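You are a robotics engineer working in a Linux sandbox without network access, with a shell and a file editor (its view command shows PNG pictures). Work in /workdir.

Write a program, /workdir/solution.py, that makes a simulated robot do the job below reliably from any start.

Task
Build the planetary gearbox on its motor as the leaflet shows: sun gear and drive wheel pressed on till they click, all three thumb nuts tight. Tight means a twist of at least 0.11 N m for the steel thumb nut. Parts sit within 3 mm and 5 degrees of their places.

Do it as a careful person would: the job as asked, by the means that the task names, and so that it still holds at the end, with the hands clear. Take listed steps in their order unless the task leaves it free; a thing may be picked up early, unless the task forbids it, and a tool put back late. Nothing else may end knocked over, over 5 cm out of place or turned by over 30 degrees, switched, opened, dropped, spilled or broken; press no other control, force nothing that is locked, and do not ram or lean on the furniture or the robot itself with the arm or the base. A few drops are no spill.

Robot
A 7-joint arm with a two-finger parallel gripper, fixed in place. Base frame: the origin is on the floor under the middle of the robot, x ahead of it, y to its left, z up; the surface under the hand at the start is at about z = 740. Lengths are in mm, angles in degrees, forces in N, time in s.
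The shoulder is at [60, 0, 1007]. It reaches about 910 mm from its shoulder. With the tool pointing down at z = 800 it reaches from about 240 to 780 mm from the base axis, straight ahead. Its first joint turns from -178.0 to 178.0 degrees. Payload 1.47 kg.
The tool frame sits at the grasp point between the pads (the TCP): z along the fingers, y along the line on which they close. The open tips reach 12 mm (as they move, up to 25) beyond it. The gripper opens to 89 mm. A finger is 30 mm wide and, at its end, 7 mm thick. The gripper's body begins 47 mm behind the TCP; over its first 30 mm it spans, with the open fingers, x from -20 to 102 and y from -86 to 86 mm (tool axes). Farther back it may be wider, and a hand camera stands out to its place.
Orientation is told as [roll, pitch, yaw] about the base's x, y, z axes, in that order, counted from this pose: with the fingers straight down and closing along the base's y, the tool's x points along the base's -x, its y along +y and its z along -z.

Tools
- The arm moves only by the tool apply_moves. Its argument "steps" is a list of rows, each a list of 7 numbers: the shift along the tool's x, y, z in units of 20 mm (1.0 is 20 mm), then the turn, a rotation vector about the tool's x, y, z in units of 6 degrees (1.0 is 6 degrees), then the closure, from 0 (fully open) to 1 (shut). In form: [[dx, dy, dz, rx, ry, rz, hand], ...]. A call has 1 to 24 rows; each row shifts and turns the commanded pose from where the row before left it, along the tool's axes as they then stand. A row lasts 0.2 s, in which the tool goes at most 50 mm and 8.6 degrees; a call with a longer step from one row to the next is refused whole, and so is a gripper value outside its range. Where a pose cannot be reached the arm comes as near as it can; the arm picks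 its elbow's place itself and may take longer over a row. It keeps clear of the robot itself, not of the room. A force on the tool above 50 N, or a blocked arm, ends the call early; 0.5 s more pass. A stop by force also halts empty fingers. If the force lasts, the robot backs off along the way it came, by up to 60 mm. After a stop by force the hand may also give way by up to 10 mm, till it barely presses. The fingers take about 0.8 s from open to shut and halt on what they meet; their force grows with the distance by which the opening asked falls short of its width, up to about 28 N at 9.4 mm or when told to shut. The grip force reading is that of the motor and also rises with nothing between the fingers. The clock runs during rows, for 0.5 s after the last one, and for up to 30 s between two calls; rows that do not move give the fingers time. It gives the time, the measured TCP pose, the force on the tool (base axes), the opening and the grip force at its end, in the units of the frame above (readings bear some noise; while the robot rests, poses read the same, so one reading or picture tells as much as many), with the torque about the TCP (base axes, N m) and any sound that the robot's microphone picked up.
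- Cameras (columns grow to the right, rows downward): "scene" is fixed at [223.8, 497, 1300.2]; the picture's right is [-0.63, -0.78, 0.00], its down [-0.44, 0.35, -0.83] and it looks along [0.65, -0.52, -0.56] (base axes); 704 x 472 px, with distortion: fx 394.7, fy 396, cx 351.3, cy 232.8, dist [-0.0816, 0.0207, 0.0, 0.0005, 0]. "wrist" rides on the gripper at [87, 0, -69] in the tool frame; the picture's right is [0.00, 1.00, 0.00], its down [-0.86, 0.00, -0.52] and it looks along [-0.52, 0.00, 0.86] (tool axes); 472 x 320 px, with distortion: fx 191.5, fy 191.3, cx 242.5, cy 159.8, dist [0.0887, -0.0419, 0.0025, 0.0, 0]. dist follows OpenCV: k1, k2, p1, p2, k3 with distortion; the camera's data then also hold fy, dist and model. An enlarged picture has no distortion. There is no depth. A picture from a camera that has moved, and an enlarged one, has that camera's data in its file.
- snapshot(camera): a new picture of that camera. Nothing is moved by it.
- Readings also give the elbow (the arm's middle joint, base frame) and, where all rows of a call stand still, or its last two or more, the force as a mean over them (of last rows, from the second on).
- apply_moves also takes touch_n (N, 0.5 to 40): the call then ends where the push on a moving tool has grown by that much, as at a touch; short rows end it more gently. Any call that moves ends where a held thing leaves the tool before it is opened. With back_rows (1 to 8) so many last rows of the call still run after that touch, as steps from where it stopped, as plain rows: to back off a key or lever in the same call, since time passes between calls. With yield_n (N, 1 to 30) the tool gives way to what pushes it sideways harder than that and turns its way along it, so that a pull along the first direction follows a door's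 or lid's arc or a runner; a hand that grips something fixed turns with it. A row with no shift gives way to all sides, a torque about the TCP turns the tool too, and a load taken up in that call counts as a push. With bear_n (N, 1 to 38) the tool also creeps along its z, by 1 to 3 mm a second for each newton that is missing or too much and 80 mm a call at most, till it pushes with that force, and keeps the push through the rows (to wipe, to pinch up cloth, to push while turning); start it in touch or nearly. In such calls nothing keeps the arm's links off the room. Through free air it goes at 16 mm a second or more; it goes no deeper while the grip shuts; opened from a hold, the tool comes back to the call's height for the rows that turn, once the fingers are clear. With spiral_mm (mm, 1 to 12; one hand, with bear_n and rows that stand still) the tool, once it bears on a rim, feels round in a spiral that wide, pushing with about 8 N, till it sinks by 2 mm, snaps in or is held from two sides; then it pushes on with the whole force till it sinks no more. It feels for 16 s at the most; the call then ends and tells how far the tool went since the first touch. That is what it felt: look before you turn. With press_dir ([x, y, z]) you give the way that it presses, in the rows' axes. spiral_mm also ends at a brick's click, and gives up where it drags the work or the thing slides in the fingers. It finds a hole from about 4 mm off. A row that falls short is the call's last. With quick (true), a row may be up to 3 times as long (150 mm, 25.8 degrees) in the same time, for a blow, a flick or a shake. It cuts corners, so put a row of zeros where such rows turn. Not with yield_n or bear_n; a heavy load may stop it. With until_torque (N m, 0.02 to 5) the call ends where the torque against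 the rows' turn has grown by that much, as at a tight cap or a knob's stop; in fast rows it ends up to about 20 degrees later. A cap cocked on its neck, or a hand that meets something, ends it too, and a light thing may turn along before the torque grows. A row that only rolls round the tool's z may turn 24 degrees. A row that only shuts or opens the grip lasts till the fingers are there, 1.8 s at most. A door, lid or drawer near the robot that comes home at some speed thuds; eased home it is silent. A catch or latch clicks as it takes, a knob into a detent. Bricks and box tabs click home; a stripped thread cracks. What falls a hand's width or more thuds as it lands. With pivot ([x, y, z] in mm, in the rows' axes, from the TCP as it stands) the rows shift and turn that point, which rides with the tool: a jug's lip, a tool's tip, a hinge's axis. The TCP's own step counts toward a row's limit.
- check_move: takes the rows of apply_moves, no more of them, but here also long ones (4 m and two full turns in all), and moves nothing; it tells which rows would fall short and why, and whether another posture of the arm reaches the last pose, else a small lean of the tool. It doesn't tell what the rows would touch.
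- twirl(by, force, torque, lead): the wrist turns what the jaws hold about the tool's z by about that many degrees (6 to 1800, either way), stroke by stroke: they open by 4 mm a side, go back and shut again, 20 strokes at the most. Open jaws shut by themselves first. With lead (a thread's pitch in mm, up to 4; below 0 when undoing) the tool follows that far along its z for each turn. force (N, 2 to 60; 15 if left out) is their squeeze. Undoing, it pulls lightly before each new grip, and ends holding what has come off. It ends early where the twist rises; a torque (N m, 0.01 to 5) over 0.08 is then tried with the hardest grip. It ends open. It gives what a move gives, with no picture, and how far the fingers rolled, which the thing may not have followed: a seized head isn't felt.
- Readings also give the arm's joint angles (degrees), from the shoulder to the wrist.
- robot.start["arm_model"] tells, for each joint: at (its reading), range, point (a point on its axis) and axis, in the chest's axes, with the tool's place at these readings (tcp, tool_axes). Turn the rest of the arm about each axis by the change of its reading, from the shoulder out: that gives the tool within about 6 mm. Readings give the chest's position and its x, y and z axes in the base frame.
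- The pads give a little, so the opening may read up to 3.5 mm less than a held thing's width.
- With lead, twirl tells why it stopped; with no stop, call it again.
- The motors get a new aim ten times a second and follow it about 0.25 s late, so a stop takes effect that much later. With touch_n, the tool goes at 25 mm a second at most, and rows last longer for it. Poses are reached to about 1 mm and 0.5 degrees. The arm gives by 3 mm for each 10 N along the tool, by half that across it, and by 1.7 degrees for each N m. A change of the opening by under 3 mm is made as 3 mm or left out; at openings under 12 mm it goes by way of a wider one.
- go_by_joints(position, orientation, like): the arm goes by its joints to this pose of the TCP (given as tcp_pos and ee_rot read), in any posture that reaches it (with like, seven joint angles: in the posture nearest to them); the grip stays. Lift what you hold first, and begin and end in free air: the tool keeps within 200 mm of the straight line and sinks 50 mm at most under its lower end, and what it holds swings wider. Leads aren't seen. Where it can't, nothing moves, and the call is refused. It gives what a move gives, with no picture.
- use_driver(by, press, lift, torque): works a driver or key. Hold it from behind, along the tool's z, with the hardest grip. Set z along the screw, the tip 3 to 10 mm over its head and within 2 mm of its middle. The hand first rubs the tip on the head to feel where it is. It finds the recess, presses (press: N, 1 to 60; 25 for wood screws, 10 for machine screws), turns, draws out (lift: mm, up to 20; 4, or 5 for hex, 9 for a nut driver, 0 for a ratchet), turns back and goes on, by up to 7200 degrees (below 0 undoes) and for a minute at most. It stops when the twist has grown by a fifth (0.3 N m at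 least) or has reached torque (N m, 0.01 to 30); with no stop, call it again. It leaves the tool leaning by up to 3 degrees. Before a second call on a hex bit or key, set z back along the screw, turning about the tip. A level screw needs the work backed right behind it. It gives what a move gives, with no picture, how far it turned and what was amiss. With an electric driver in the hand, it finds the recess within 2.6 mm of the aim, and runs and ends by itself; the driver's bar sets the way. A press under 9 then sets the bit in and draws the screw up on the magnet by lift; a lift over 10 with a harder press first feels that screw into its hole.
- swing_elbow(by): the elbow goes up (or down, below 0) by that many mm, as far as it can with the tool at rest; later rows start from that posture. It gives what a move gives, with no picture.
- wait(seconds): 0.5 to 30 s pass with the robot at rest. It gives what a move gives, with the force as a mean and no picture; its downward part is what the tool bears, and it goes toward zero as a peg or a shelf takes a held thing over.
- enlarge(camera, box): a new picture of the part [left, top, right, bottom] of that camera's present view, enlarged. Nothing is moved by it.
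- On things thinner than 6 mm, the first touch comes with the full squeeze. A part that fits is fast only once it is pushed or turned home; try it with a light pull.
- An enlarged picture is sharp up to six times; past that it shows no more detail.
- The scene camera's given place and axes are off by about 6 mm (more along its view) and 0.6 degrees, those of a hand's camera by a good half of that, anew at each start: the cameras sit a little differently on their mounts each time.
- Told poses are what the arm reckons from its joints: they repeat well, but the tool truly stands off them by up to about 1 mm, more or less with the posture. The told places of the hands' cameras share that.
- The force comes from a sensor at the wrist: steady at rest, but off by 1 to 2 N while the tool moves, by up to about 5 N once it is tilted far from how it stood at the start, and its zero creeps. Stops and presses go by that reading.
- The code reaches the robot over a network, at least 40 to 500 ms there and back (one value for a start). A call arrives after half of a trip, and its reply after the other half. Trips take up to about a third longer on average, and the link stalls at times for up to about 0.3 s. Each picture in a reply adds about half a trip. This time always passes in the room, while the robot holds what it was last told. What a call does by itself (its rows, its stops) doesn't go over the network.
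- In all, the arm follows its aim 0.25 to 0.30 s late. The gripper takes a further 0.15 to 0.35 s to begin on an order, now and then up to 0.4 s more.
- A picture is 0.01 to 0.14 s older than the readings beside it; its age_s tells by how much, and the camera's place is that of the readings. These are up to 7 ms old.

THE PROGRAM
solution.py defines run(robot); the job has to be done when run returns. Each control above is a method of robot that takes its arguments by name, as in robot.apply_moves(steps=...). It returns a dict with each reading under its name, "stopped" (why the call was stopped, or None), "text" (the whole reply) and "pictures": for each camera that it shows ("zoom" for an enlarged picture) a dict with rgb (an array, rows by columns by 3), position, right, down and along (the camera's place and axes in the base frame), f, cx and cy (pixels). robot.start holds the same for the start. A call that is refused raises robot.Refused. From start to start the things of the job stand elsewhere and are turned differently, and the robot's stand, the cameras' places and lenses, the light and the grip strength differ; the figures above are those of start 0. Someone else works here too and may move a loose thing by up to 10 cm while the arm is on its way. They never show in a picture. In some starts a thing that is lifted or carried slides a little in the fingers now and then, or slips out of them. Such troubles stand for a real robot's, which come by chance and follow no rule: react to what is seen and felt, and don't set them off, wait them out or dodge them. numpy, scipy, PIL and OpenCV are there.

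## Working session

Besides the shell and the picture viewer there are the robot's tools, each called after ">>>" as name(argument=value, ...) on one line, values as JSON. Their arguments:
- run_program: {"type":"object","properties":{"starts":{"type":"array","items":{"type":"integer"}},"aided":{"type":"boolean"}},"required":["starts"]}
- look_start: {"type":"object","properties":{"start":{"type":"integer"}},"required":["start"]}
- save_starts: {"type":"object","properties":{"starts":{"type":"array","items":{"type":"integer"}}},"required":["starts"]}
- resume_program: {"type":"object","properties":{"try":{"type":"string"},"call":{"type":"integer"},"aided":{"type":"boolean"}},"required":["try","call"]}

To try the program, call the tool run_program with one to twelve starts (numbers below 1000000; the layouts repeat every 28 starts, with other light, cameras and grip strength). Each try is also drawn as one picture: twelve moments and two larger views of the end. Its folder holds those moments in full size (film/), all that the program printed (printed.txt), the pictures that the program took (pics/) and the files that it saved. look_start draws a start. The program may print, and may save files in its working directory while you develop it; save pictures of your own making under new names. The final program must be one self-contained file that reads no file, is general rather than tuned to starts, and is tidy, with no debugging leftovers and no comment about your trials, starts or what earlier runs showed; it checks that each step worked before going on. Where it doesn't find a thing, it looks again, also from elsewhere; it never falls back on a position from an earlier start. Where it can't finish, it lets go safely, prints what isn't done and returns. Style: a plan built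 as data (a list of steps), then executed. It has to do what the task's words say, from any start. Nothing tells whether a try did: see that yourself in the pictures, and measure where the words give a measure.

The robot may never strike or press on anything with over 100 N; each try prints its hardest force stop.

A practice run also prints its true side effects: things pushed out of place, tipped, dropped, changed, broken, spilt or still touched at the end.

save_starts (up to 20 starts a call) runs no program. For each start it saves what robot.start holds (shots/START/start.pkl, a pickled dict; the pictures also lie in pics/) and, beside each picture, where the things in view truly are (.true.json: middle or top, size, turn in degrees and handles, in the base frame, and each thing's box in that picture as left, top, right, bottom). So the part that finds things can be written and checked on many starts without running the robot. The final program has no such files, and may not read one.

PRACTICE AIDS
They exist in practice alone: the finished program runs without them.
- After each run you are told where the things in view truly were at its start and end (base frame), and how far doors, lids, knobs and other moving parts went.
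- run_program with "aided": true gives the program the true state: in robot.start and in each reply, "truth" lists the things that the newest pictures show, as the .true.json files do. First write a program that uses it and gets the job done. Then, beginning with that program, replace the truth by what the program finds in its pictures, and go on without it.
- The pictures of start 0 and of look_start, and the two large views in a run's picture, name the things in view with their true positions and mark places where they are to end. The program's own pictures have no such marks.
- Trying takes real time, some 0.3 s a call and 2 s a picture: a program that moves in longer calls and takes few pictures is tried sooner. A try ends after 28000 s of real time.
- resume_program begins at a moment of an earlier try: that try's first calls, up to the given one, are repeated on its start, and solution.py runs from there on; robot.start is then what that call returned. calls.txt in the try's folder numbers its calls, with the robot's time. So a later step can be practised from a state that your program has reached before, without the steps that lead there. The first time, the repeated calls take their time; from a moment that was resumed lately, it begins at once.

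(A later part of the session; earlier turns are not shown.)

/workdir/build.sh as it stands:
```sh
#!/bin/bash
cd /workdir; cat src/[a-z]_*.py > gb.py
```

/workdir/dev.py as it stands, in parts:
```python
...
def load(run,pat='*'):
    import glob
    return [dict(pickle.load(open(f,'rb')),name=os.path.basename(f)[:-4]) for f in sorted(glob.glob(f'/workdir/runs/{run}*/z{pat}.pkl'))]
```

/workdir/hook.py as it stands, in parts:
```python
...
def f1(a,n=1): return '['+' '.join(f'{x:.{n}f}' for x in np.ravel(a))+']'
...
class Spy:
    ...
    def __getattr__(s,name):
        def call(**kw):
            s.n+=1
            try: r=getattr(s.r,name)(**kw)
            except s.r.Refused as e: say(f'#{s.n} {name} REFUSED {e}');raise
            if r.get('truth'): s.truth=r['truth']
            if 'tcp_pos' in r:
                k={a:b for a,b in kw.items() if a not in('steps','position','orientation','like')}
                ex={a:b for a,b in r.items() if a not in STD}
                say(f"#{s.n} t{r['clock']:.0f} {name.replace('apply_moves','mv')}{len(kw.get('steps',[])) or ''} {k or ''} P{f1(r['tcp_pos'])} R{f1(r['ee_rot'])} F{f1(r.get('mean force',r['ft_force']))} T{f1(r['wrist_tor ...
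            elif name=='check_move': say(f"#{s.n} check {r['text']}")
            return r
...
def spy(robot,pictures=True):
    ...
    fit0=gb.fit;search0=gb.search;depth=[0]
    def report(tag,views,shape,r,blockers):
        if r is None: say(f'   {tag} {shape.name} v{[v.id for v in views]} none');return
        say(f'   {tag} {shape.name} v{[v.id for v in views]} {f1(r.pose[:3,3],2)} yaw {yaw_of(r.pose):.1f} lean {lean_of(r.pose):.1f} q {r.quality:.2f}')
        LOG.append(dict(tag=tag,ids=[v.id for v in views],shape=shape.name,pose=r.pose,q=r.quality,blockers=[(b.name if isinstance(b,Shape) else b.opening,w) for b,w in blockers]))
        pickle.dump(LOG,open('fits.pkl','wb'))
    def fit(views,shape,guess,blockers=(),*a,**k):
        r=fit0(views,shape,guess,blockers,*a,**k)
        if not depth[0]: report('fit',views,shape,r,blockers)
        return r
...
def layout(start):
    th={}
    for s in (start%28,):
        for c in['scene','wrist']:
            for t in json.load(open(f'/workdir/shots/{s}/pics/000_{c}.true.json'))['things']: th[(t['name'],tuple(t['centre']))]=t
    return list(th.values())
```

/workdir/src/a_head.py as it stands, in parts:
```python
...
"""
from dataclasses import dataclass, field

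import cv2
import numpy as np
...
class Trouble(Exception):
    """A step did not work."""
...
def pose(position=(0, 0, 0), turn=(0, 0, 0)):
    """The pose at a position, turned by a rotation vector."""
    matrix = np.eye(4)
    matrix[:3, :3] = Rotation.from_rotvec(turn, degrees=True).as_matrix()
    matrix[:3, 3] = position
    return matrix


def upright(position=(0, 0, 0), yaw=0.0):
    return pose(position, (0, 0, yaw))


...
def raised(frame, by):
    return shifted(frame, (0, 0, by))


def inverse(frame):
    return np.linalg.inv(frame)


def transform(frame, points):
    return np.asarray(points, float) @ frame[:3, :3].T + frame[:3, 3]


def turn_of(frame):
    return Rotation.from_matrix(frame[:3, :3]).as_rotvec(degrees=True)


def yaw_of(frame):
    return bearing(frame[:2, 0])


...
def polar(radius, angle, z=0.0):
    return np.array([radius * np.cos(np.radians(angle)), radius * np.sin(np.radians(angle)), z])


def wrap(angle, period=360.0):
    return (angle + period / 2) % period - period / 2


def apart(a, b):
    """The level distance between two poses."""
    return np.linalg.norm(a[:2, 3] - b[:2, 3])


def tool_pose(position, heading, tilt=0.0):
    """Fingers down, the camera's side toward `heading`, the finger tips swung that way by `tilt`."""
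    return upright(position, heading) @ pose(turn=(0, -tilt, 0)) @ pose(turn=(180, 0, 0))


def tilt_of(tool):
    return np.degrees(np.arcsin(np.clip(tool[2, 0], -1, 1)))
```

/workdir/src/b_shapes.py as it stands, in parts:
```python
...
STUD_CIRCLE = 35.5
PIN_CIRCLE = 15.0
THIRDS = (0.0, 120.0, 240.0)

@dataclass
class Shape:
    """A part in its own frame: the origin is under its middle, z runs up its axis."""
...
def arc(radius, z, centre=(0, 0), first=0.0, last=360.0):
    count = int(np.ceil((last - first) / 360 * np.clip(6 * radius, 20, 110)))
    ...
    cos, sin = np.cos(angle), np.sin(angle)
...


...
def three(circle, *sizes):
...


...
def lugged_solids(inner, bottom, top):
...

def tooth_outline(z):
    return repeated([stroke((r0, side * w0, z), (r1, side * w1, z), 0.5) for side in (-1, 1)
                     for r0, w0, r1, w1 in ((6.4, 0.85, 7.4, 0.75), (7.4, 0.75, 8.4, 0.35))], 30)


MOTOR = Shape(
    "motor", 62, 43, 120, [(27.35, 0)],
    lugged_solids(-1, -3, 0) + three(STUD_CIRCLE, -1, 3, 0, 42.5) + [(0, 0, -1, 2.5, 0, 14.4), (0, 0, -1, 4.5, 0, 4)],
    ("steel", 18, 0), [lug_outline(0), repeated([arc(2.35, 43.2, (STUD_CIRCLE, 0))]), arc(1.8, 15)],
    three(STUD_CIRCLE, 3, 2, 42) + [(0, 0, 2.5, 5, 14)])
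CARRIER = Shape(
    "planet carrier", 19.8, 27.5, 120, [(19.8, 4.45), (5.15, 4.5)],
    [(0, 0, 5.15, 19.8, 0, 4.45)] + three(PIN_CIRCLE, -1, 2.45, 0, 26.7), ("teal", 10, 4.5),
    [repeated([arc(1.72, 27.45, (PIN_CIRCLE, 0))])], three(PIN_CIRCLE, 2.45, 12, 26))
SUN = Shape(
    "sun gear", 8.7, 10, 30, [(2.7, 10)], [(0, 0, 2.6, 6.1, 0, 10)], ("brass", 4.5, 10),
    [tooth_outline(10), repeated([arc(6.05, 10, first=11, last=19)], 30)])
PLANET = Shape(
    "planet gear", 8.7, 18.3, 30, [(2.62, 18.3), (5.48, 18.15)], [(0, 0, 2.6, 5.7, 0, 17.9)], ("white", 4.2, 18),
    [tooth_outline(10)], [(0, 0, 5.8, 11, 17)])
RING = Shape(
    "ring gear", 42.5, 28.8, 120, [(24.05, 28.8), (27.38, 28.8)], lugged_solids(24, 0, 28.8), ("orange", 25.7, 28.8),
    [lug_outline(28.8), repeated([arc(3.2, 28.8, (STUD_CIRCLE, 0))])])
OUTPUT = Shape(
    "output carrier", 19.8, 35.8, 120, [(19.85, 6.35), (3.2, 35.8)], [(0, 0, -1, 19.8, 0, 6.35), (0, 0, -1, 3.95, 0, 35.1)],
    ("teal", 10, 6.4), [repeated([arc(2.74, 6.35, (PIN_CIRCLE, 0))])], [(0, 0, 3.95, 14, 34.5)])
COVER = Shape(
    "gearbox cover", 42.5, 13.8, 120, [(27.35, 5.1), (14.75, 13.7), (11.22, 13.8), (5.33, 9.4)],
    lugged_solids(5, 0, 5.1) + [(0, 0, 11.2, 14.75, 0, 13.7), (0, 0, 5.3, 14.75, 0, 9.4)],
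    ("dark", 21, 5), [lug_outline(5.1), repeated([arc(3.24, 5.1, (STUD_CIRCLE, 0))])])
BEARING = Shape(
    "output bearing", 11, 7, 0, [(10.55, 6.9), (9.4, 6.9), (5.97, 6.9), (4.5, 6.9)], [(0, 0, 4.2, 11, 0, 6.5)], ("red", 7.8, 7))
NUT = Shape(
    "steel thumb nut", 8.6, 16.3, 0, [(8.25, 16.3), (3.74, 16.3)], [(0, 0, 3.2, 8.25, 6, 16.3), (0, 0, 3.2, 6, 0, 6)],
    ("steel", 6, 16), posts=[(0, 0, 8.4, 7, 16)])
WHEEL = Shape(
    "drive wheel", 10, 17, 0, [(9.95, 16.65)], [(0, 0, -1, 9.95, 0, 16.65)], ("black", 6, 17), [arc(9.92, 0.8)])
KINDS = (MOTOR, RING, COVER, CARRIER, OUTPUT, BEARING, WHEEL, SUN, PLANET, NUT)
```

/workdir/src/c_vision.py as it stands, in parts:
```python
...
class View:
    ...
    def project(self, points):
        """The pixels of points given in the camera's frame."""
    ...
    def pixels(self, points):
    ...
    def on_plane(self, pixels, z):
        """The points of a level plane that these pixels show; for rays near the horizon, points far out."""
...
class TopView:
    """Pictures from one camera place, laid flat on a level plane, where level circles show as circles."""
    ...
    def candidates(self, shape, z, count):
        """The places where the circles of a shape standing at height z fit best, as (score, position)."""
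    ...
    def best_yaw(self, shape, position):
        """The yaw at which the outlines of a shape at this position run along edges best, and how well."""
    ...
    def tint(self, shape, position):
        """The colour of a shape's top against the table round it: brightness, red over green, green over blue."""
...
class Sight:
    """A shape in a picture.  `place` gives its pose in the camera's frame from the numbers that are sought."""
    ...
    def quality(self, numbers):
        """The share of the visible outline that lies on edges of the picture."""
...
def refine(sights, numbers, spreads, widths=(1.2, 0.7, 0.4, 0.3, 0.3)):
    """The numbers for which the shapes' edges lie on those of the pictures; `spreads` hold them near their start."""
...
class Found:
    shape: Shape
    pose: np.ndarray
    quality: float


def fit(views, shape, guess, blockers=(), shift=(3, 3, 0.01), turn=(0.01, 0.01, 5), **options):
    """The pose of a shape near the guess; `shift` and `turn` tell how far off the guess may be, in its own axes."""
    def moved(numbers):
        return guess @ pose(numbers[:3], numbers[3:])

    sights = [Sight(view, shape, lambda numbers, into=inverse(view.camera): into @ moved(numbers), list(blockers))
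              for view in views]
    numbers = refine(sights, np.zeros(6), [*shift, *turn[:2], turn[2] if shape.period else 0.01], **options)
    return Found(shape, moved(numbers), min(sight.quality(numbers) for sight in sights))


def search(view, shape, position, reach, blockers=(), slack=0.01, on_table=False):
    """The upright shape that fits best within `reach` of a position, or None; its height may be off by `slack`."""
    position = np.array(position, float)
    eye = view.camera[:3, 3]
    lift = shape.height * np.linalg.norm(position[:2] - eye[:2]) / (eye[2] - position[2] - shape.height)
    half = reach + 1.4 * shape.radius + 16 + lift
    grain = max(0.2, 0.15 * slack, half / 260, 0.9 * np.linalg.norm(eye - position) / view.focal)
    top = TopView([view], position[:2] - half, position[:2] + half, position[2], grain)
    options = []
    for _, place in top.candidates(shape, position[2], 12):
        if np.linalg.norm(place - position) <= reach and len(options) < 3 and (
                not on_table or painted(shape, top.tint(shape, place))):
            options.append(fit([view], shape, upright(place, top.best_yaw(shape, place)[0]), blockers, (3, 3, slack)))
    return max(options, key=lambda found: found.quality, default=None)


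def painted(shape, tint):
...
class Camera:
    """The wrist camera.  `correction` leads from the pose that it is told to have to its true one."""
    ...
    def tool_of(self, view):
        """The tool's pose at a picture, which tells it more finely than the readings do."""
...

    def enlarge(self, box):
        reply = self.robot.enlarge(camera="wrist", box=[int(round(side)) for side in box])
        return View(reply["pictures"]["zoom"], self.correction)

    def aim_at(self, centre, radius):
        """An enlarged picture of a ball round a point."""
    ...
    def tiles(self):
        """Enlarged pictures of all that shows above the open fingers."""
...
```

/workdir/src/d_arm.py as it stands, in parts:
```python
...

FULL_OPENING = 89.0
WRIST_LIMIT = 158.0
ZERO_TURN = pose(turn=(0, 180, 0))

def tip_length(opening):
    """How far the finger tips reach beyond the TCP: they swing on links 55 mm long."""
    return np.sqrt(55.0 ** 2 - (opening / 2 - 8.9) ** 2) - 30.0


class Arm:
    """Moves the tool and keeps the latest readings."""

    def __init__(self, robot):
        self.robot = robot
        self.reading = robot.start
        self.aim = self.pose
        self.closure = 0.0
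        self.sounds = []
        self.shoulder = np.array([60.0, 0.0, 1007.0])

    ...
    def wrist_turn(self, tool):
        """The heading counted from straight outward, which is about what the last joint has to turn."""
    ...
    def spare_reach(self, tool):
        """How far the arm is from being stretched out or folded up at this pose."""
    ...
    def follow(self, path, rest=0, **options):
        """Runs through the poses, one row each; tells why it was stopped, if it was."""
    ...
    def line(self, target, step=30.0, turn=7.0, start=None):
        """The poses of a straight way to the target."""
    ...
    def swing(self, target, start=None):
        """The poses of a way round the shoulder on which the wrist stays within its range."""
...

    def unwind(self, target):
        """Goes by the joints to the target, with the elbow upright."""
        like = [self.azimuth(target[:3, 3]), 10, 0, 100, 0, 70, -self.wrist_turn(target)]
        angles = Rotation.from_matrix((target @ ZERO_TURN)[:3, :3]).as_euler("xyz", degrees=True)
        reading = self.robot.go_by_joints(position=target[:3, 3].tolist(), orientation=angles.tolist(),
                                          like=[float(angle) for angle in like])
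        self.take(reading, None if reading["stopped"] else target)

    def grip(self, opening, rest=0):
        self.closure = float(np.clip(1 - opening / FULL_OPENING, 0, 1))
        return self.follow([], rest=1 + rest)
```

View /workdir/tmp/o.png

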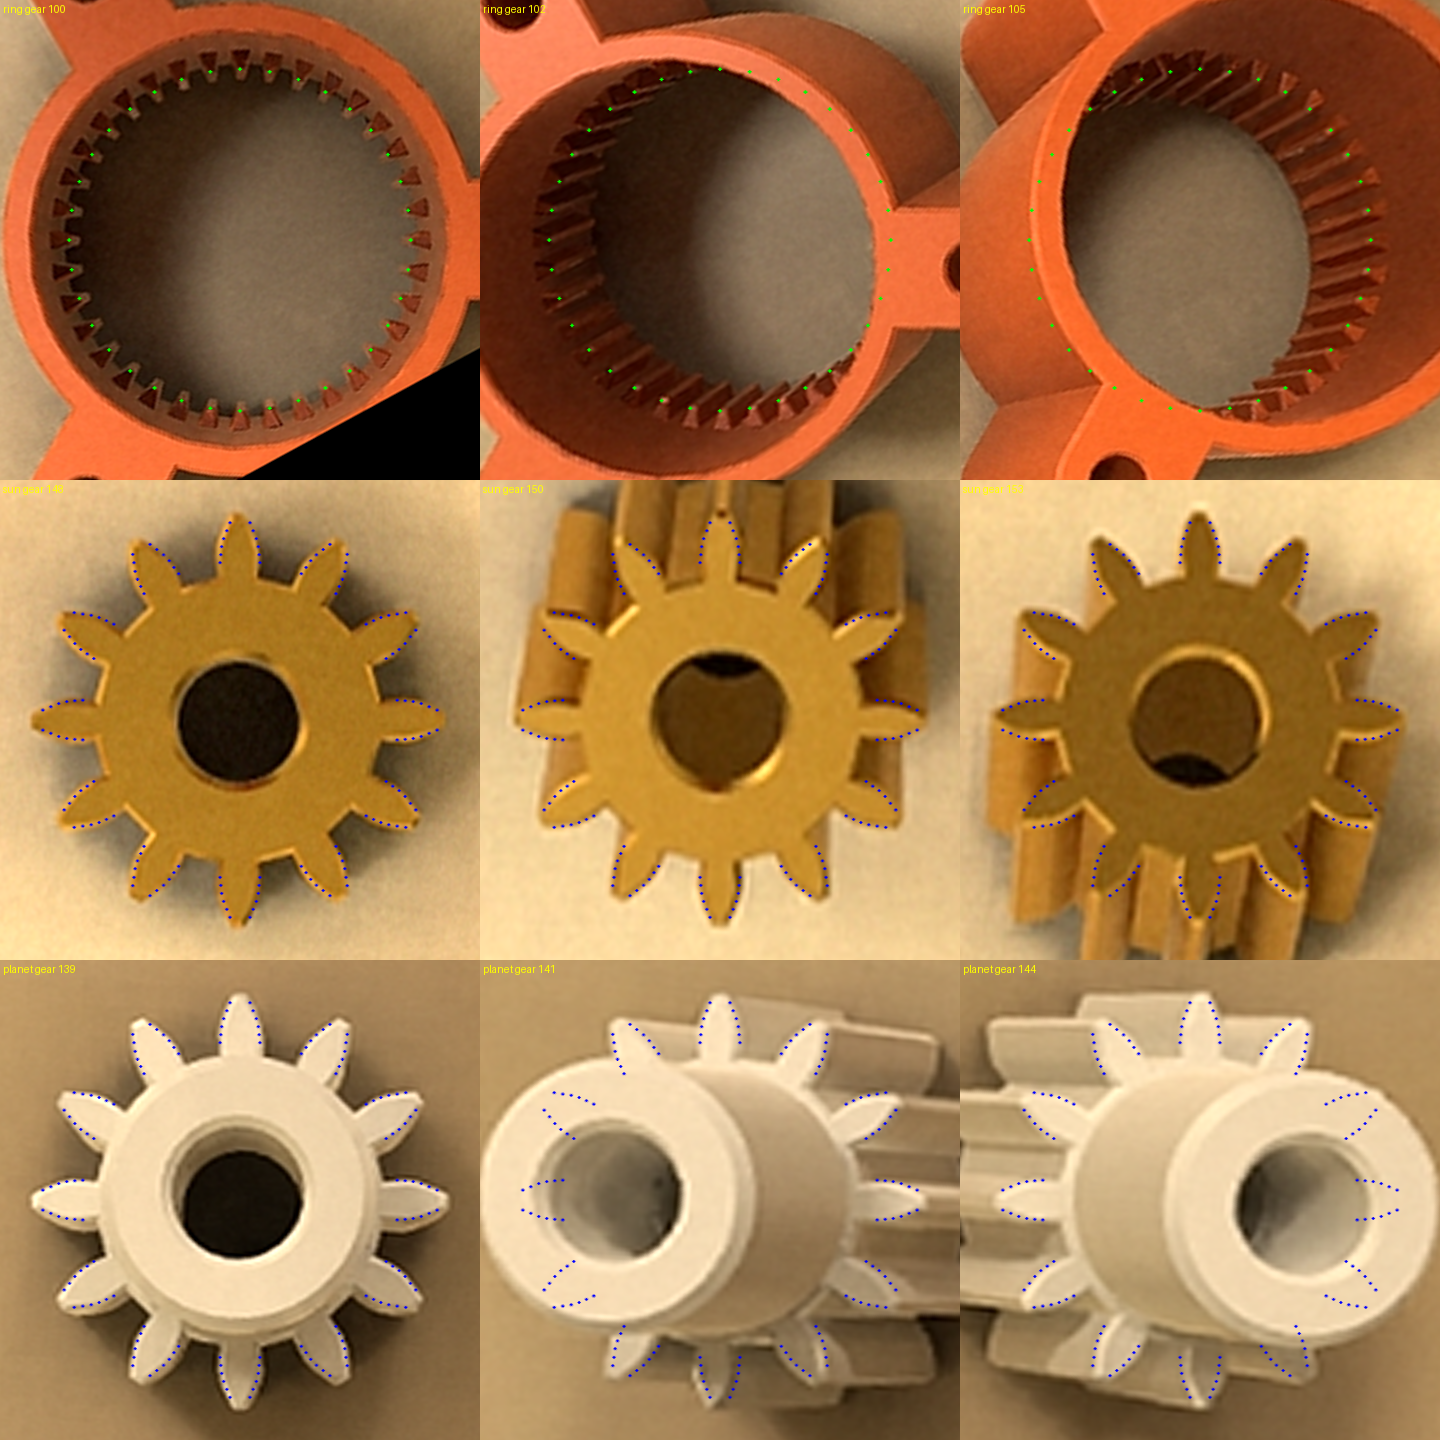

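```bash
cd /workdir && python3 - <<'E'
s=open('src/b_shapes.py').read()
s=s.replace('''    "sun gear", 8.7, 10, 30, [(2.7, 10)], [(0, 0, 2.6, 6.1, 0, 10)],''','''    "sun gear", 8.7, 10, 30, [(2.7, 10)], [(0, 0, 2.6, 8.7, 0, 10)],''')
s=s.replace('''[(0, 0, 2.6, 5.7, 0, 17.9)], ("white", 4.2, 18),
    [tooth_outline(10)]''','''[(0, 0, 2.6, 5.7, 0, 17.9), (0, 0, 2.6, 8.7, 0, 10)],
    ("white", 4.2, 18), [tooth_outline(10)]''')
s=s.replace("((6.4, 0.85, 7.4, 0.75), (7.4, 0.75, 8.4, 0.35))","((6.4, 0.8, 7.4, 0.74), (7.4, 0.74, 8.4, 0.36))").replace("arc(6.05, 10, first","arc(5.95, 10, first")
s=s.replace('''    lugged_solids(-1, -3, 0) + three(STUD_CIRCLE, -1, 3, 0, 42.5) + [(0, 0, -1, 2.5, 0, 14.4), (0, 0, -1, 4.5, 0, 4)],
''','''    lugged_solids(-1, -3, 0) + three(STUD_CIRCLE, -1, 3, 0, 42.5) + [(0, 0, -1, 2.5, 0, 14.4), (0, 0, -1, 4.5, 0, 4)]
    + [(0, 0, -1, 32, -43, -3), (0, 0, -1, 46, -48, -42)]
    + [(x * offset, y * offset, -1, 46 - offset, -48, -41) for x in (-1, 1) for y in (-1, 1) for offset in (25, 39)],
''')
s+='''

# ------------------------------------------------------------------------------------- shape of the gripper

FULL_OPENING = 89.0


def tip_length(opening):
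    """How far the finger tips reach beyond the TCP: they swing on links 55 mm long."""
    return np.sqrt(55.0 ** 2 - (opening / 2 - 8.9) ** 2) - 30.0


class Hand:
    """The gripper at an opening, as boxes in the tool's frame."""

    def __init__(self, opening):
        self.opening = opening
        pad, tip = opening / 2, tip_length(opening)
        finger = np.array([[(-15, pad, tip - 50), (15, pad + 7, tip)],
                           [(-8.5, pad, tip - 60), (8.5, pad + 13, tip - 8)],
                           [(-15, pad, -75), (15, 51 + 0.4 * opening, tip - 62)]])
        body, camera, plug = [(-25, -52, -140), (25, 52, -45)], [(66, -18, -110), (104, 18, -47)], [(-62, -25, -140), (-25, 25, -95)]
        self.boxes = np.vstack([finger, np.sort(finger * (1, -1, 1), axis=1), [body, camera, plug]])

    def hides(self, points, eye):
        """Which of the points the fingers hide from `eye`."""
        rays = np.where(np.abs(eye - points) < 1e-6, 1e-6, eye - points)
        boxes = self.boxes[:6] + np.array([[-0.5], [0.5]])
        crossings = np.sort((boxes[:, :, None] - points) / rays, axis=1)
        return (np.maximum(crossings[:, 0].max(2), 0) < crossings[:, 1].min(2)).any(0)

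    @cached_property
    def skin(self):
        """Points on the undersides and the ends of the boxes, closest together near the finger tips."""
        points = []
        for low, high in self.boxes:
            spacing = 2.5 if high[2] > 0 else 7.0
            x, y, z = (np.linspace(a, b, int((b - a) / spacing) + 2) for a, b in zip(low, high))
            for face in ((x, y, z[-1:]), (x[[0, -1]], y, z[::-2])):
                points.append(np.stack(np.meshgrid(*face), -1).reshape(-1, 3))
        return np.vstack(points)
'''
open('src/b_shapes.py','w').write(s)
s=open('src/a_head.py').read()
s=s.replace("from dataclasses import dataclass, field\n","from dataclasses import dataclass, field\nfrom functools import cached_property\n")
s=s.replace('''def apart(a, b):''','''def turned_near(frame, yaw, period):
    """Of the poses that look the same, the one whose yaw is nearest to `yaw`."""
    return frame @ upright(yaw=period * round(wrap(yaw - yaw_of(frame)) / period)) if period else frame


def apart(a, b):''')
open('src/a_head.py','w').write(s)
s=open('src/d_arm.py').read()
s=s.replace("FULL_OPENING = 89.0\n","")
a=s.index('def tip_length');b=s.index('class Arm')
s=s[:a]+s[b:]
s=s.replace("        self.sounds = []\n","")
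s=s.replace('''    def unwind(self''','''    def travel(self, target, height):
        """Goes up to a height, across and down to the target, and comes to rest."""
        start, end = (raised(tool, max(0.0, height - tool[2, 3])) for tool in (self.aim, target))
        if apart(start, end) < 3 and np.linalg.norm(turn_of(inverse(start) @ end)) < 6:
            path = self.line(target)
        else:
            path = self.line(start) + [start] + self.swing(end, start) + [end] + self.line(target, start=end)
        if self.follow(path, rest=1):
            raise Trouble("the arm was stopped on its way: " + self.reading["stopped"])

    def unwind(self''')
open('src/d_arm.py','w').write(s)
s=open('src/c_vision.py').read()
s=s.replace('''    pose: np.ndarray
    quality: float
''','''    pose: np.ndarray
    quality: float = 1.0
    view: View = None
''').replace("@dataclass\nclass Found","@dataclass(eq=False)\nclass Found")
s=s.replace('''def fit(views, shape, guess, blockers=(), shift=(3, 3, 0.01), turn=(0.01, 0.01, 5), **options):
    """The pose of a shape near the guess; `shift` and `turn` tell how far off the guess may be, in its own axes."""
    def moved(numbers):
        return guess @ pose(numbers[:3], numbers[3:])

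    sights = [Sight(view, shape, lambda numbers, into=inverse(view.camera): into @ moved(numbers), list(blockers))
              for view in views]
    numbers = refine(sights, np.zeros(6), [*shift, *turn[:2], turn[2] if shape.period else 0.01], **options)
    return Found(shape, moved(numbers), min(sight.quality(numbers) for sight in sights))
''','''def fit(view, shape, guess, blockers=(), shift=(3, 3, 0.01), turn=(0.01, 0.01, 5), axes=0.0, **options):
    """The pose of a shape near the guess.

    `shift` and `turn` tell how far off the guess may be, in its own axes turned by the yaw `axes`.
    """
    before, after, into = guess @ upright(yaw=axes), upright(yaw=-axes), inverse(view.camera)
    sight = Sight(view, shape, lambda numbers: into @ before @ pose(numbers[:3], numbers[3:]) @ after, list(blockers))
    numbers = refine([sight], np.zeros(6), [*shift, *turn[:2], turn[2] if shape.period else 0.01], **options)
    return Found(shape, view.camera @ sight.place(numbers), sight.quality(numbers), view)
''').replace("fit([view], shape, upright(place","fit(view, shape, upright(place")
s=s.replace('''    def enlarge(self, box):''','''    def fingers(self, view):
        """The gripper, as something that hides things in a picture just taken."""
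        return Hand(self.arm.opening), self.tool_of(view)

    def enlarge(self, box):''')
open('src/c_vision.py','w').write(s)
E
cat > src/e_bench.py <<'E'


# ------------------------------------------------------------------------------------- what is on the table

TABLE_GUESS = 740.0
PLATE_HEIGHT = 47.8
SHAFT_HEIGHT = 15.0
TRAVEL_HEIGHT = 185.0
GOOD_FIT = 0.5
LEAFLET_LEAN = 25.0


class Bench:
    """Finds the motor and the loose parts, and knows where there is room."""

    def __init__(self, arm, camera):
        self.arm, self.camera = arm, camera
        self.table = TABLE_GUESS
        self.things = []        # the motor and the loose parts
        self.built = []         # the parts that are on the motor
        self.places = []        # all places where a thing has lain

    @property
    def motor(self):
        return self.of_kind(MOTOR)[0]

    def of_kind(self, shape):
        return sorted((thing for thing in self.things if thing.shape is shape), key=lambda thing: -thing.quality)

    def travel(self, target):
        self.arm.travel(target, self.table + TRAVEL_HEIGHT)

    def stations(self, azimuth):
        """Two poses for the tool that together show the table in one direction, near and far."""
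        foot = self.arm.shoulder * (1, 1, 0)
        return [tool_pose(foot + polar(radius, azimuth, self.table + 260), azimuth, tilt)
                for radius, tilt in ((480, 0), (550, 31))]

    def survey(self, wanted, azimuth):
        """Looks over the table, from one direction outward, till all shapes in the list are found."""
        def missing():
            return any(len(self.of_kind(shape)) < sum(other is shape for other in wanted) for shape in KINDS)

        ahead = [azimuth + 38 * k for k in sorted(range(-2, 3), key=lambda k: abs(azimuth + 38 * k) + 100 * abs(k))]
        self.arm.grip(FULL_OPENING)
        while ahead and missing():
            stations = self.stations(ahead.pop(0))
            for station in stations[::-1] if tilt_of(self.arm.aim) > 15 else stations:
                if missing():
                    self.travel(station)
                    self.look_round([shape for shape in KINDS if any(other is shape for other in wanted)])
            if self.of_kind(MOTOR):
                ahead.sort(key=lambda direction: abs(direction - self.arm.azimuth(self.motor.pose[:3, 3])))

    def look_round(self, kinds):
        """Notes the things of these kinds that show from where the arm stands."""
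        views = self.camera.tiles()
        corners = np.vstack([view.on_plane(view.corners(), self.table) for view in views])[:, :2]
        eye = views[0].camera[:2, 3]
        top = TopView(views, np.maximum(corners.min(0), eye - 450), np.minimum(corners.max(0), eye + 450), self.table, 0.75)
        leads = []
        for shape in kinds:
            for score, place in top.candidates(shape, self.table + PLATE_HEIGHT * (shape is MOTOR), 25):
                if shape.period == 120 and shape.radius > 30:
                    score = min(score, 1.5 * top.best_yaw(shape, place)[1])
                if score > 0.35 and painted(shape, top.tint(shape, place)):
                    leads.append((shape, place, score))
        pictures = []
        for shape, place, _ in sorted(leads, key=lambda lead: (-lead[0].radius // 15, -lead[2])):
            if any(self.overlap(thing, shape, place) and (thing.shape is shape or thing.shape.radius > 2 * shape.radius)
                   for thing in self.things):
                continue
            near = [view for where, view in pictures if np.linalg.norm(where - place) < 5]
            if not near:
                near = [self.camera.aim_at(place + (0, 0, shape.height / 2), shape.radius + 22)]
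                pictures.append((place, near[0]))
            found = search(near[0], shape, place, 5, slack=4, on_table=True)
            if found and found.quality > GOOD_FIT:
                self.note(found)

    @staticmethod
    def overlap(thing, shape, place):
        return np.linalg.norm(thing.pose[:2, 3] - place[:2]) < 0.65 * (thing.shape.radius + shape.radius)

    def note(self, found):
        """Keeps a find, unless something else fits better at its place."""
        rivals = [thing for thing in self.things if self.overlap(thing, found.shape, found.pose[:3, 3])]
        if all(thing.quality < found.quality for thing in rivals):
            self.things = [thing for thing in self.things if thing not in rivals] + [found]
            self.places.append(found.pose[:2, 3])

    def calibrate(self):
        """Finds how the camera truly sits on the hand, from views of the motor from several sides."""
        arm, camera, motor = self.arm, self.camera, self.motor
        centre = motor.pose[:3, 3]
        outward = arm.azimuth(centre)
        motor.pose = turned_near(motor.pose, outward, 120)
        finds = []
        for turn, back in ((0, 80), (-120, 0), (120, 0), (0, 0)):
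            station = tool_pose(centre + polar(-back, outward, 80), outward + turn)
            arm.travel(station, station[2, 3] if finds else self.table + TRAVEL_HEIGHT)
            view = camera.aim_at(centre + (0, 0, 18), 58)
            found = search(view, MOTOR, centre, 20, slack=4)
            if found:
                found = fit(view, MOTOR, turned_near(found.pose, outward, 120), shift=(3, 3, 5), turn=(1, 1, 3))
            if found and found.quality > GOOD_FIT:
                finds.append(found)
        if len(finds) < 3:
            raise Trouble("the motor did not show well enough to calibrate the camera")

        def placer(view):
            return lambda n: inverse(view.told @ pose(n[:3], n[3:6])) @ motor.pose @ upright(n[6:9], n[9])

        marks = np.array([polar(STUD_CIRCLE, angle, z) for angle in THIRDS for z in (0, 43)])
        spreads = np.array([4, 4, 4, 0.5, 0.5, 0.5, 20, 20, 20, 10])

        def misfits(numbers):
            return np.concatenate([(seen.view.project(transform(placer(seen.view)(numbers), marks))
                                    - seen.view.pixels(transform(seen.pose, marks))).ravel() for seen in finds]
                                  + [numbers / spreads])

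        numbers = least_squares(misfits, np.zeros(10)).x
        numbers = refine([Sight(seen.view, MOTOR, placer(seen.view)) for seen in finds], numbers, spreads, (0.7, 0.4, 0.3, 0.3))
        camera.correction = pose(numbers[:3], numbers[3:6])
        motor.pose = motor.pose @ upright(numbers[6:9], numbers[9])
        self.feel_height()

    def feel_height(self):
        """Touches the motor's shaft, since views from all round leave the camera's height open."""
        arm, camera, motor = self.arm, self.camera, self.motor
        heading = arm.azimuth(motor.pose[:3, 3])
        touching = tool_pose(motor.pose[:3, 3] + polar(3.5, heading + 90, SHAFT_HEIGHT + tip_length(0)), heading)
        arm.grip(0)
        if arm.follow(arm.line(raised(touching, 18)), touch_n=4) or not arm.follow(
                arm.line(raised(touching, -16), step=1.5), touch_n=3):
            raise Trouble("the motor's shaft is not where it shows")
        error = arm.pose[2, 3] - touching[2, 3]
        arm.follow(arm.line(raised(arm.aim, 60)))
        camera.correction = inverse(camera.told_mount) @ pose((0, 0, -error)) @ camera.mount
        motor.pose = raised(motor.pose, error)
        self.table = motor.pose[2, 3] - PLATE_HEIGHT
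        for thing in self.things:
            if thing is not motor:
                seen_at = thing.view.pixels(thing.pose[None, :3, 3])
                thing.view.camera = thing.view.told @ camera.correction
                thing.pose = upright(thing.view.on_plane(seen_at, self.table)[0], yaw_of(thing.pose))

    def clearance(self, tool, hand, things):
        """How far the hand at this pose stays from these things."""
        skin = transform(tool, hand.skin)
        columns = np.array([[*transform(thing.pose, (x, y, top)), radius] for thing in things if apart(thing.pose, tool) < 190
                            for x, y, _, radius, _, top in thing.shape.solids]).reshape(-1, 4)
        skin = skin[skin[:, 2] < columns[:, 2].max(initial=0) + 10]
        beside = np.hypot(skin[:, :1] - columns[:, 0], skin[:, 1:2] - columns[:, 1]) - columns[:, 3]
        return np.maximum(beside, skin[:, 2:] - columns[:, 2]).min(initial=10.0)

    def leaflet_clearance(self, tool, hand, part):
        """The same for a leaflet that leans back from just behind the part, or from well behind the motor."""
        into = inverse(self.motor.pose)
        foot = max(transform(into, part.pose[:3, 3])[0] + part.shape.radius + 30, 150)
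        skin = transform(into @ tool, hand.skin)
        return (foot + (skin[:, 2] + PLATE_HEIGHT) * np.tan(np.radians(LEAFLET_LEAN)) - skin[:, 0]).min()

    def free_spot(self, near):
        """A roomy place within easy reach, among the places where things have lain."""
        places = np.array(self.places)
        spots = np.vstack([(share * places[:, None] + (1 - share) * places).reshape(-1, 2) for share in (0.25, 0.5)])
        room = np.min([np.linalg.norm(spots - thing.pose[:2, 3], axis=1) - thing.shape.radius * (1.7 if thing.shape is MOTOR else 1)
                       for thing in self.things], 0)
        radius = np.linalg.norm(spots - self.arm.shoulder[:2], axis=1)
        merit = np.minimum(room, 75) - np.maximum(0, np.abs(radius - 540) - 110) - 0.02 * np.linalg.norm(spots - near[:2], axis=1)
        return np.array([*spots[merit.argmax()], self.table])
E
cat > src/f_plan.py <<'E'


# -------------------------------------------------------------------------------------------------- the plan

@dataclass
class Grip:
    """How a part is held while it is put in."""
    width: float            # of the part between the pads
    tips: float             # the height of the finger tips over its underside
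    shift: float = 0.0      # where its axis lies along the tool's x
    turns: tuple = (0.0,)   # the tool's headings that will do, in the part's frame


@dataclass
class Step:
    shape: Shape
    grip: Grip
    guide: Shape            # what is measured to find the seat
    seat: np.ndarray        # the part's place, round the guide's axis and over the motor's plate
    entry: float            # the height over the seat at which it meets what it goes on
    finish: str = "settle"


ALL_ROUND = tuple(range(0, 360, 15))
PLAN = [
    Step(CARRIER, Grip(39.6, 0.8, -6, (0, -8, 8)), MOTOR, upright(), 4),
    Step(SUN, Grip(17.4, 2.0, -11.5), MOTOR, upright((0, 0, 4.5)), 10.5, "press"),
    *[Step(PLANET, Grip(11.5, 11.5, 0, tuple(range(0, 30, 5))), CARRIER, upright(polar(PIN_CIRCLE, angle, 4.5), 15), 23)
      for angle in THIRDS],
    Step(RING, Grip(54.7, 16.0, -9.5), MOTOR, upright(), 43.2),
    Step(OUTPUT, Grip(7.9, 23.0, 0, tuple(range(0, 120, 15))), CARRIER, upright((0, 0, 22.5)), 5),
    Step(COVER, Grip(29.5, 6.5, 0, tuple(range(0, 120, 15))), RING, upright((0, 0, 28.8)), 21),
    Step(BEARING, Grip(22.0, 3.0, 0, ALL_ROUND), COVER, upright((0, 0, 38.2)), 20),
    *[Step(NUT, Grip(16.7, 11.5, 0, ALL_ROUND), COVER, upright(polar(STUD_CIRCLE, angle, 33.9)), 9.3, "screw")
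      for angle in THIRDS],
    Step(WHEEL, Grip(19.9, 8.0, 0, ALL_ROUND), COVER, upright((0, 0, 46)), 12.3, "press"),
]
E
cat > src/g_build.py <<'E'


# ---------------------------------------------------------------------------------------------- the builder

PICK_HOVER = 45.0
SEAT_HOVER = 25.0
APPROACH_SLACK = 10.0
RELEASE_SLACK = 5.0
LEAST_CLEARANCE = 1.0
LEAST_SPARE_REACH = 9.0


@dataclass
class Grasp:
    """A way to hold a part; `direct` tells that the part can be put in that way."""
    grip: Grip
    turn: float
    tilt: float = 0.0
    direct: bool = True

    def tool(self, part):
        """The tool's pose for a part at this pose.  Tilted fingers hold it with their lower, rounded corner."""
        corner = (-11.0 if self.tilt else self.grip.shift, 0, tip_length(self.grip.width) - 4)
        return part @ tool_pose((0, 0, self.grip.tips + 4), self.turn, self.tilt) @ pose(np.negative(corner))


def symmetries(shape):
    return np.arange(0, 360, shape.period or 360)


class Builder:
    def __init__(self, robot):
        self.robot = robot
        self.arm = Arm(robot)
        self.camera = Camera(robot, self.arm)
        self.bench = Bench(self.arm, self.camera)
        self.held = None        # the part in the hand, with its pose in the tool's frame

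    def prepare(self, plan):
        arm, bench = self.arm, self.bench
        azimuth = arm.azimuth(arm.pose[:3, 3])
        azimuth -= 20 * np.sign(azimuth)
        arm.unwind(bench.stations(azimuth)[0])
        bench.survey([MOTOR] + [step.shape for step in plan], azimuth)
        if not bench.of_kind(MOTOR):
            raise Trouble("the motor was not found")
        bench.calibrate()

    # ------------------------------------------------------------------------------------- choosing grasps

    def in_range(self, tool):
        above = raised(tool, self.bench.table + TRAVEL_HEIGHT - tool[2, 3])
        return (abs(self.arm.wrist_turn(tool)) < WRIST_LIMIT
                and min(self.arm.spare_reach(tool), self.arm.spare_reach(above)) > LEAST_SPARE_REACH)

    def pick_room(self, grasp, part):
        """The clearance of the hand as it takes a part from the table."""
        bench, tool = self.bench, grasp.tool(part.pose)
        if not self.in_range(tool):
            return -np.inf
        wide, narrow = hand_at(grasp.grip.width + APPROACH_SLACK), hand_at(grasp.grip.width + 3)
        others = [thing for thing in bench.things if thing is not part] + bench.built
        own = min(bench.clearance(tool, hand, [part]) for hand in (wide, narrow))
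        room = min(bench.clearance(tool, wide, others) - 2, bench.leaflet_clearance(tool, wide, part))
        return room if own > 0.9 else min(room, own - 1)

    def seat_room(self, step, tool):
        """The clearance of the hand as it puts a part in and lets go."""
        if not self.in_range(tool):
            return -np.inf
        return min(self.bench.clearance(tool, hand_at(step.grip.width + slack), [self.bench.motor] + self.bench.built)
                   for slack in (0, RELEASE_SLACK))

    def merit(self, room, tool):
        return min(room, 6.0) - (self.arm.wrist_turn(tool) / 110) ** 2 - 100 * (room < LEAST_CLEARANCE)

    def seat_of(self, step, guide=None):
        motor = self.bench.motor.pose
        guide = motor if guide is None else guide
        return upright((*guide[:2, 3], motor[2, 3]), yaw_of(guide)) @ step.seat

    def best_seating(self, step, holding):
        """Of the equal ways to seat a part, the best as (merit, yaw); `holding` is the tool's pose in the part's frame."""
        tools = [(self.seat_of(step) @ upright(yaw=yaw) @ holding, yaw) for yaw in np.arange(0, 360, step.shape.period or 15)]
        return max((self.merit(self.seat_room(step, tool), tool), yaw) for tool, yaw in tools)

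    def choose_grasp(self, step, part):
        """The best grasp in which the part can be put in; else one in which it can be moved to a better place."""
        options = []
        for turn in step.grip.turns:
            seating = self.best_seating(step, Grasp(step.grip, turn).tool(np.eye(4)))[0] if step.shape.period else 0
            for yaw in symmetries(step.shape):
                grasp = Grasp(step.grip, turn + yaw)
                options.append((min(seating, 0) + self.merit(self.pick_room(grasp, part), grasp.tool(part.pose)), grasp))
        merit, grasp = max(options, key=lambda option: option[0])
        if merit > -50:
            return grasp
        grips = [replace(step.grip, shift=0.0)] + [replace(step.grip, tips=step.shape.height - 7)] * (step.shape is RING)
        for tilt in (0, 12, 20, 28, 35, 42, 48):
            grasps = [Grasp(grip, turn, tilt, False) for grip in grips for turn in range(0, 360, 5)]
            options = [(self.merit(self.pick_room(grasp, part), grasp.tool(part.pose)), grasp) for grasp in grasps]
            merit, grasp = max(options, key=lambda option: option[0])
            if merit > -50:
                return grasp
        raise Trouble(f"the {part.shape.name} lies where the hand cannot take it")

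    # ------------------------------------------------------------------------------------------ fetching

    def next_part(self, shape, azimuth):
        """The loose part of this kind that is known best; it is looked for if none is known."""
        for offset in (0, 19, -10):
            if not self.bench.of_kind(shape):
                self.bench.survey([shape], azimuth + offset)
        if not self.bench.of_kind(shape):
            raise Trouble(f"no {shape.name} was found")
        return self.bench.of_kind(shape)[0]

    def fetch(self, step):
        """Takes the step's part from the table, so that it can be put in."""
        arm, bench, camera = self.arm, self.bench, self.camera
        azimuth = arm.azimuth(bench.motor.pose[:3, 3])
        for _ in range(10):
            part = self.next_part(step.shape, azimuth)
            place = part.pose[:3, 3] * (1, 1, 0) + (0, 0, bench.table)
            azimuth, part.pose = arm.azimuth(place), upright(place, yaw_of(part.pose))
            grasp = self.choose_grasp(step, part)
            arm.set_opening(grasp.grip.width + APPROACH_SLACK)
            bench.travel(raised(grasp.tool(part.pose), PICK_HOVER))
            view = camera.aim_at(place + (0, 0, part.shape.height / 2), part.shape.radius + 14)
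            seen = search(view, part.shape, place, 10, [camera.fingers(view)])
            if not seen or seen.quality < GOOD_FIT:
                bench.things.remove(part)
                continue
            expected, part.pose = part.pose, turned_near(seen.pose, yaw_of(part.pose), part.shape.period)
            if apart(expected, part.pose) > 4 or self.pick_room(grasp, part) < 0 or not self.take(part, grasp):
                continue
            if grasp.direct:
                return
            self.set_down(grasp)
        raise Trouble(f"the {step.shape.name} could not be taken")

    def take(self, part, grasp):
        """Goes down to the part and grips it; tells whether that worked."""
        arm, tool = self.arm, grasp.tool(part.pose)
        arm.follow(arm.line(raised(tool, part.shape.height - grasp.grip.tips + 6)))
        arm.follow(arm.line(raised(tool, 2), step=4) + arm.line(tool, step=1, start=raised(tool, 2)), touch_n=4)
        if arm.pose[2, 3] < tool[2, 3] + 1.5:
            arm.grip(0, rest=1)
            if abs(arm.opening - grasp.grip.width + 1) < 3:
                self.bench.things.remove(part)
                self.held = Found(part.shape, inverse(arm.pose) @ part.pose)
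                self.look_at_held()
                arm.follow(arm.line(raised(arm.aim, 10), step=5))
                return True
            arm.grip(grasp.grip.width + APPROACH_SLACK)
        arm.follow(arm.line(raised(tool, PICK_HOVER)))
        return False

    def look_at_held(self):
        """Measures how the part sits between the pads."""
        held, camera = self.held, self.camera
        view = camera.aim_at(transform(self.arm.pose @ held.pose, (0, 0, held.shape.height / 2)), held.shape.radius + 8)
        tool = camera.tool_of(view)
        guess = tool @ held.pose
        seen = fit(view, held.shape, guess, [camera.fingers(view)], (2, 1, 0.02), (0.02, 0.02, 5), yaw_of(tool) - yaw_of(guess))
        held.pose, held.quality = inverse(tool) @ seen.pose, seen.quality

    def set_down(self, grasp):
        """Puts the held part on a free place of the table."""
        arm, bench, held = self.arm, self.bench, self.held
        spot = bench.free_spot(arm.pose[:3, 3])
        parts = [Found(held.shape, upright(spot, yaw)) for yaw in range(0, 360, 10)]
        part = max(parts, key=lambda part: self.merit(self.pick_room(grasp, part), grasp.tool(part.pose)))
        tool = part.pose @ inverse(held.pose)
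        bench.travel(raised(tool, PICK_HOVER))
        arm.follow(arm.line(raised(tool, 4), step=5) + arm.line(raised(tool, -3), step=1, start=raised(tool, 4)), touch_n=3)
        self.let_go(grasp.grip.width + APPROACH_SLACK, PICK_HOVER)
        bench.things.append(part)

    def let_go(self, opening, rise):
        self.arm.grip(opening, rest=1)
        self.held = None
        self.arm.follow(self.arm.line(raised(self.arm.aim, rise), step=12))

    # ---------------------------------------------------------------------------------------- putting in

    def blockers(self, view, but=None):
        things = [self.bench.motor] + self.bench.built
        held = [(self.held.shape, self.camera.tool_of(view) @ self.held.pose)] if self.held else []
        return [self.camera.fingers(view)] + held + [(thing.shape, thing.pose) for thing in things if thing is not but]

    def measure(self, thing, **options):
        """Where the motor or a part on it shows now."""
        view = self.camera.aim_at(transform(thing.pose, (0, 0, thing.shape.height / 2)), min(thing.shape.radius + 8, 54))
        return fit(view, thing.shape, thing.pose, self.blockers(view, thing), **options)

    def put_in(self, step):
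        arm, bench = self.arm, self.bench
        guide = next(thing for thing in [bench.motor] + bench.built if thing.shape is step.guide)
        spin = upright(yaw=self.best_seating(step, inverse(self.held.pose))[1])
        tool = self.seat_of(step, guide.pose) @ spin @ inverse(self.held.pose)
        bench.travel(raised(tool, max(step.entry + SEAT_HOVER, 50)))
        self.look_at_held()
        seat = self.seat_of(step, self.measure(guide).pose) @ spin
        tool = seat @ inverse(self.held.pose)
        arm.follow(arm.line(raised(tool, step.entry + 4), step=10), rest=1)
        return seat, tool


@cache
def hand_at(opening):
    return Hand(opening)
E
sed -i 's/from dataclasses import dataclass, field/from dataclasses import dataclass, field, replace/; s/from functools import cached_property/from functools import cache, cached_property/' src/a_head.py
python3 - <<'E'
s=open('/workdir/src/d_arm.py').read()
s=s.replace('''    def grip(self, opening, rest=0):
        self.closure = float(np.clip(1 - opening / FULL_OPENING, 0, 1))
''','''    def set_opening(self, opening):
        """Sets the opening that the next rows ask for."""
        self.closure = float(np.clip(1 - opening / FULL_OPENING, 0, 1))

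    def grip(self, opening, rest=0):
        self.set_opening(opening)
''')
open('/workdir/src/d_arm.py','w').write(s)
s=open('/workdir/hook.py').read()
s=s.replace("'STOP '+r['stopped'] if","'STOP '+r['stopped'][:70].replace('the force on the tool changed by as much as was aske','touch') if")
s=s.replace("""    def fit(views,shape,guess,blockers=(),*a,**k):
        r=fit0(views,shape,guess,blockers,*a,**k)
        if not depth[0]: report('fit',views,shape,r,blockers)""","""    def fit(view,shape,guess,blockers=(),*a,**k):
        r=fit0(view,shape,guess,blockers,*a,**k)
        if not depth[0]: report('fit',[view],shape,r,blockers,guess)""")
s=s.replace("def report(tag,views,shape,r,blockers):","def report(tag,views,shape,r,blockers,guess=None):")
s=s.replace("""q {r.quality:.2f}')
""","""q {r.quality:.2f}'+('' if guess is None else f' d{f1(r.pose[:3,3]-guess[:3,3],2)} {wrap(yaw_of(r.pose)-yaw_of(guess)):.1f}'))
""")
open('/workdir/hook.py','w').write(s)
E
./build.sh
cat > t8.py <<'E'
# offline feasibility of grasps over all layouts
import pickle,time,sys
from hook import *
NAMES={s.name:s for s in KINDS};NAMES['filament drive wheel']=WHEEL
class R: pass
rng=np.random.default_rng(0)
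MOT={0:(597,101),11:(697,47),20:(695,-50),17:(646,102),16:(596,0),3:(695,-50),7:(647,50),26:(596,0),4:(596,150),1:(596,100),15:(149,-546)}
for s in MOT:
    r=R();r.start=pickle.load(open(f'shots/{s}/start.pkl','rb'))
    B=Builder(r);b=B.bench
    b.things=[Found(MOTOR,upright((*MOT[s],787.8),-90 if s==15 else 0))]
    for t in layout(s):
        if t['name'] in NAMES: b.things.append(Found(NAMES[t['name']],upright((*t['centre'][:2],740),rng.uniform(0,360) if NAMES[t['name']].period else 0)))
    b.places=[t.pose[:2,3] for t in b.things];out=[];t0=time.time()
    for st in PLAN:
        if not b.of_kind(st.shape): continue
        p=b.of_kind(st.shape)[0]
        try:
            g=B.choose_grasp(st,p)
            m,y=B.best_seating(st,Grasp(st.grip,g.turn if g.direct else st.grip.turns[0]).tool(np.eye(4)))
            tool=B.seat_of(st)@upright(yaw=y)@Grasp(st.grip,g.turn if g.direct else st.grip.turns[0]).tool(np.eye(4))
            out.append(f"{st.shape.name[-9:]}:{'' if g.direct else 'RELAY%d '%g.tilt}{B.pick_room(g,p):.0f}/{B.seat_room(st,tool):.1f}")
        except Trouble as e: out.append(f'{st.shape.name} FAIL r{np.hypot(p.pose[0,3]-60,p.pose[1,3]):.0f}')
        b.things.remove(p);b.built.append(Found(st.shape,B.seat_of(st)))
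    print(s,'%.1fs'%(time.time()-t0),' | '.join(out))
E
python3 t8.py
```

```text
0 1.5s t carrier:RELAY0 8/0.8 | sun gear:7/1.6 | anet gear:8/1.4 | anet gear:8/1.4 | anet gear:8/1.4 | ring gear:8/5.8 | t carrier:8/10.0 | box cover:8/1.1 | t bearing:8/-1.3 | thumb nut:8/5.4 | thumb nut:8/5.4 | thumb nut:8/5.4 | ive wheel:RELAY12 8/6.1
11 1.4s t carrier:RELAY0 8/0.8 | sun gear:7/1.6 | anet gear:8/1.4 | planet gear FAIL r753 | anet gear:8/1.4 | ring gear:RELAY28 8/5.8 | t carrier:8/10.0 | box cover:8/1.1 | t bearing:RELAY12 8/-1.3 | thumb nut:8/5.4 | thumb nut:8/5.4 | thumb nut:RELAY48 8/5.4 | ive wheel:7/6.1
20 1.7s t carrier:RELAY0 6/0.8 | sun gear:RELAY28 8/1.6 | planet gear FAIL r729 | planet gear FAIL r801 | anet gear:8/1.4 | ring gear:RELAY42 8/5.8 | t carrier:RELAY12 8/10.0 | box cover:8/2.4 | t bearing:8/-1.3 | thumb nut:8/5.4 | thumb nut:RELAY12 8/5.4 | thumb nut:8/5.4 | ive wheel:7/6.1
17 1.2s t carrier:RELAY0 8/0.8 | sun gear:RELAY12 8/1.6 | anet gear:8/1.4 | anet gear:8/1.4 | anet gear:8/1.4 | ring gear:8/5.8 | t carrier:RELAY20 8/10.0 | box cover:8/1.1 | t bearing:6/-1.3 | thumb nut:8/5.4 | thumb nut:RELAY35 8/5.4 | thumb nut:8/5.4 | ive wheel:8/6.1
16 1.2s t carrier:RELAY0 8/0.8 | sun gear:6/1.6 | anet gear:8/1.4 | anet gear:8/1.4 | anet gear:8/1.4 | ring gear:8/5.8 | t carrier:RELAY12 8/10.0 | box cover:6/1.1 | t bearing:RELAY28 8/-1.3 | thumb nut:8/5.4 | thumb nut:8/5.4 | thumb nut:8/5.4 | ive wheel:8/6.1
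3 1.1s t carrier:RELAY0 8/0.8 | sun gear:8/1.6 | anet gear:7/1.4 | anet gear:8/1.4 | ring gear:8/5.8 | t carrier:RELAY12 8/10.0 | gearbox cover FAIL r779 | t bearing:8/-1.3 | thumb nut:8/5.4 | thumb nut:RELAY20 7/5.4 | thumb nut:8/5.4 | ive wheel:8/6.1
7 1.3s t carrier:RELAY0 8/0.8 | sun gear:RELAY20 8/1.6 | planet gear FAIL r756 | anet gear:7/1.4 | anet gear:8/1.4 | ring gear:8/5.8 | t carrier:8/10.0 | gearbox cover FAIL r729 | t bearing:7/-1.3 | thumb nut:RELAY12 8/5.4 | thumb nut:8/5.4 | thumb nut:8/5.4 | ive wheel:8/6.1
26 1.1s t carrier:RELAY0 7/0.8 | sun gear:8/1.6 | anet gear:8/1.4 | anet gear:8/1.4 | anet gear:8/1.4 | ring gear:8/5.8 | t carrier:8/10.0 | box cover:8/2.4 | t bearing:8/-1.3 | thumb nut:8/5.4 | thumb nut:8/5.4 | thumb nut:8/5.4 | ive wheel:6/6.1
4 1.3s t carrier:RELAY12 8/0.8 | sun gear:8/1.6 | anet gear:8/1.4 | anet gear:8/1.4 | anet gear:8/1.4 | ring gear:8/5.8 | t carrier:8/10.0 | box cover:6/1.1 | t bearing:8/-1.3 | thumb nut:8/5.4 | thumb nut:8/5.4 | thumb nut:8/5.4 | ive wheel:8/6.1
1 0.9s t carrier:RELAY0 8/0.8 | sun gear:8/1.6 | anet gear:8/1.4 | anet gear:8/1.4 | anet gear:8/1.4 | ring gear:8/5.8 | t carrier:8/10.0 | box cover:8/4.1 | t bearing:8/-1.3 | thumb nut:8/5.4 | thumb nut:8/5.4 | thumb nut:6/5.4 | ive wheel:8/6.1
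15 1.1s t carrier:RELAY0 8/0.8 | sun gear:RELAY20 8/1.6 | anet gear:8/1.4 | anet gear:7/1.4 | anet gear:8/1.4 | ring gear:8/5.8 | t carrier:8/10.0 | box cover:8/4.1 | t bearing:8/-1.3 | thumb nut:8/5.4 | thumb nut:8/5.4 | thumb nut:RELAY12 6/5.4 | ive wheel:8/6.1
```

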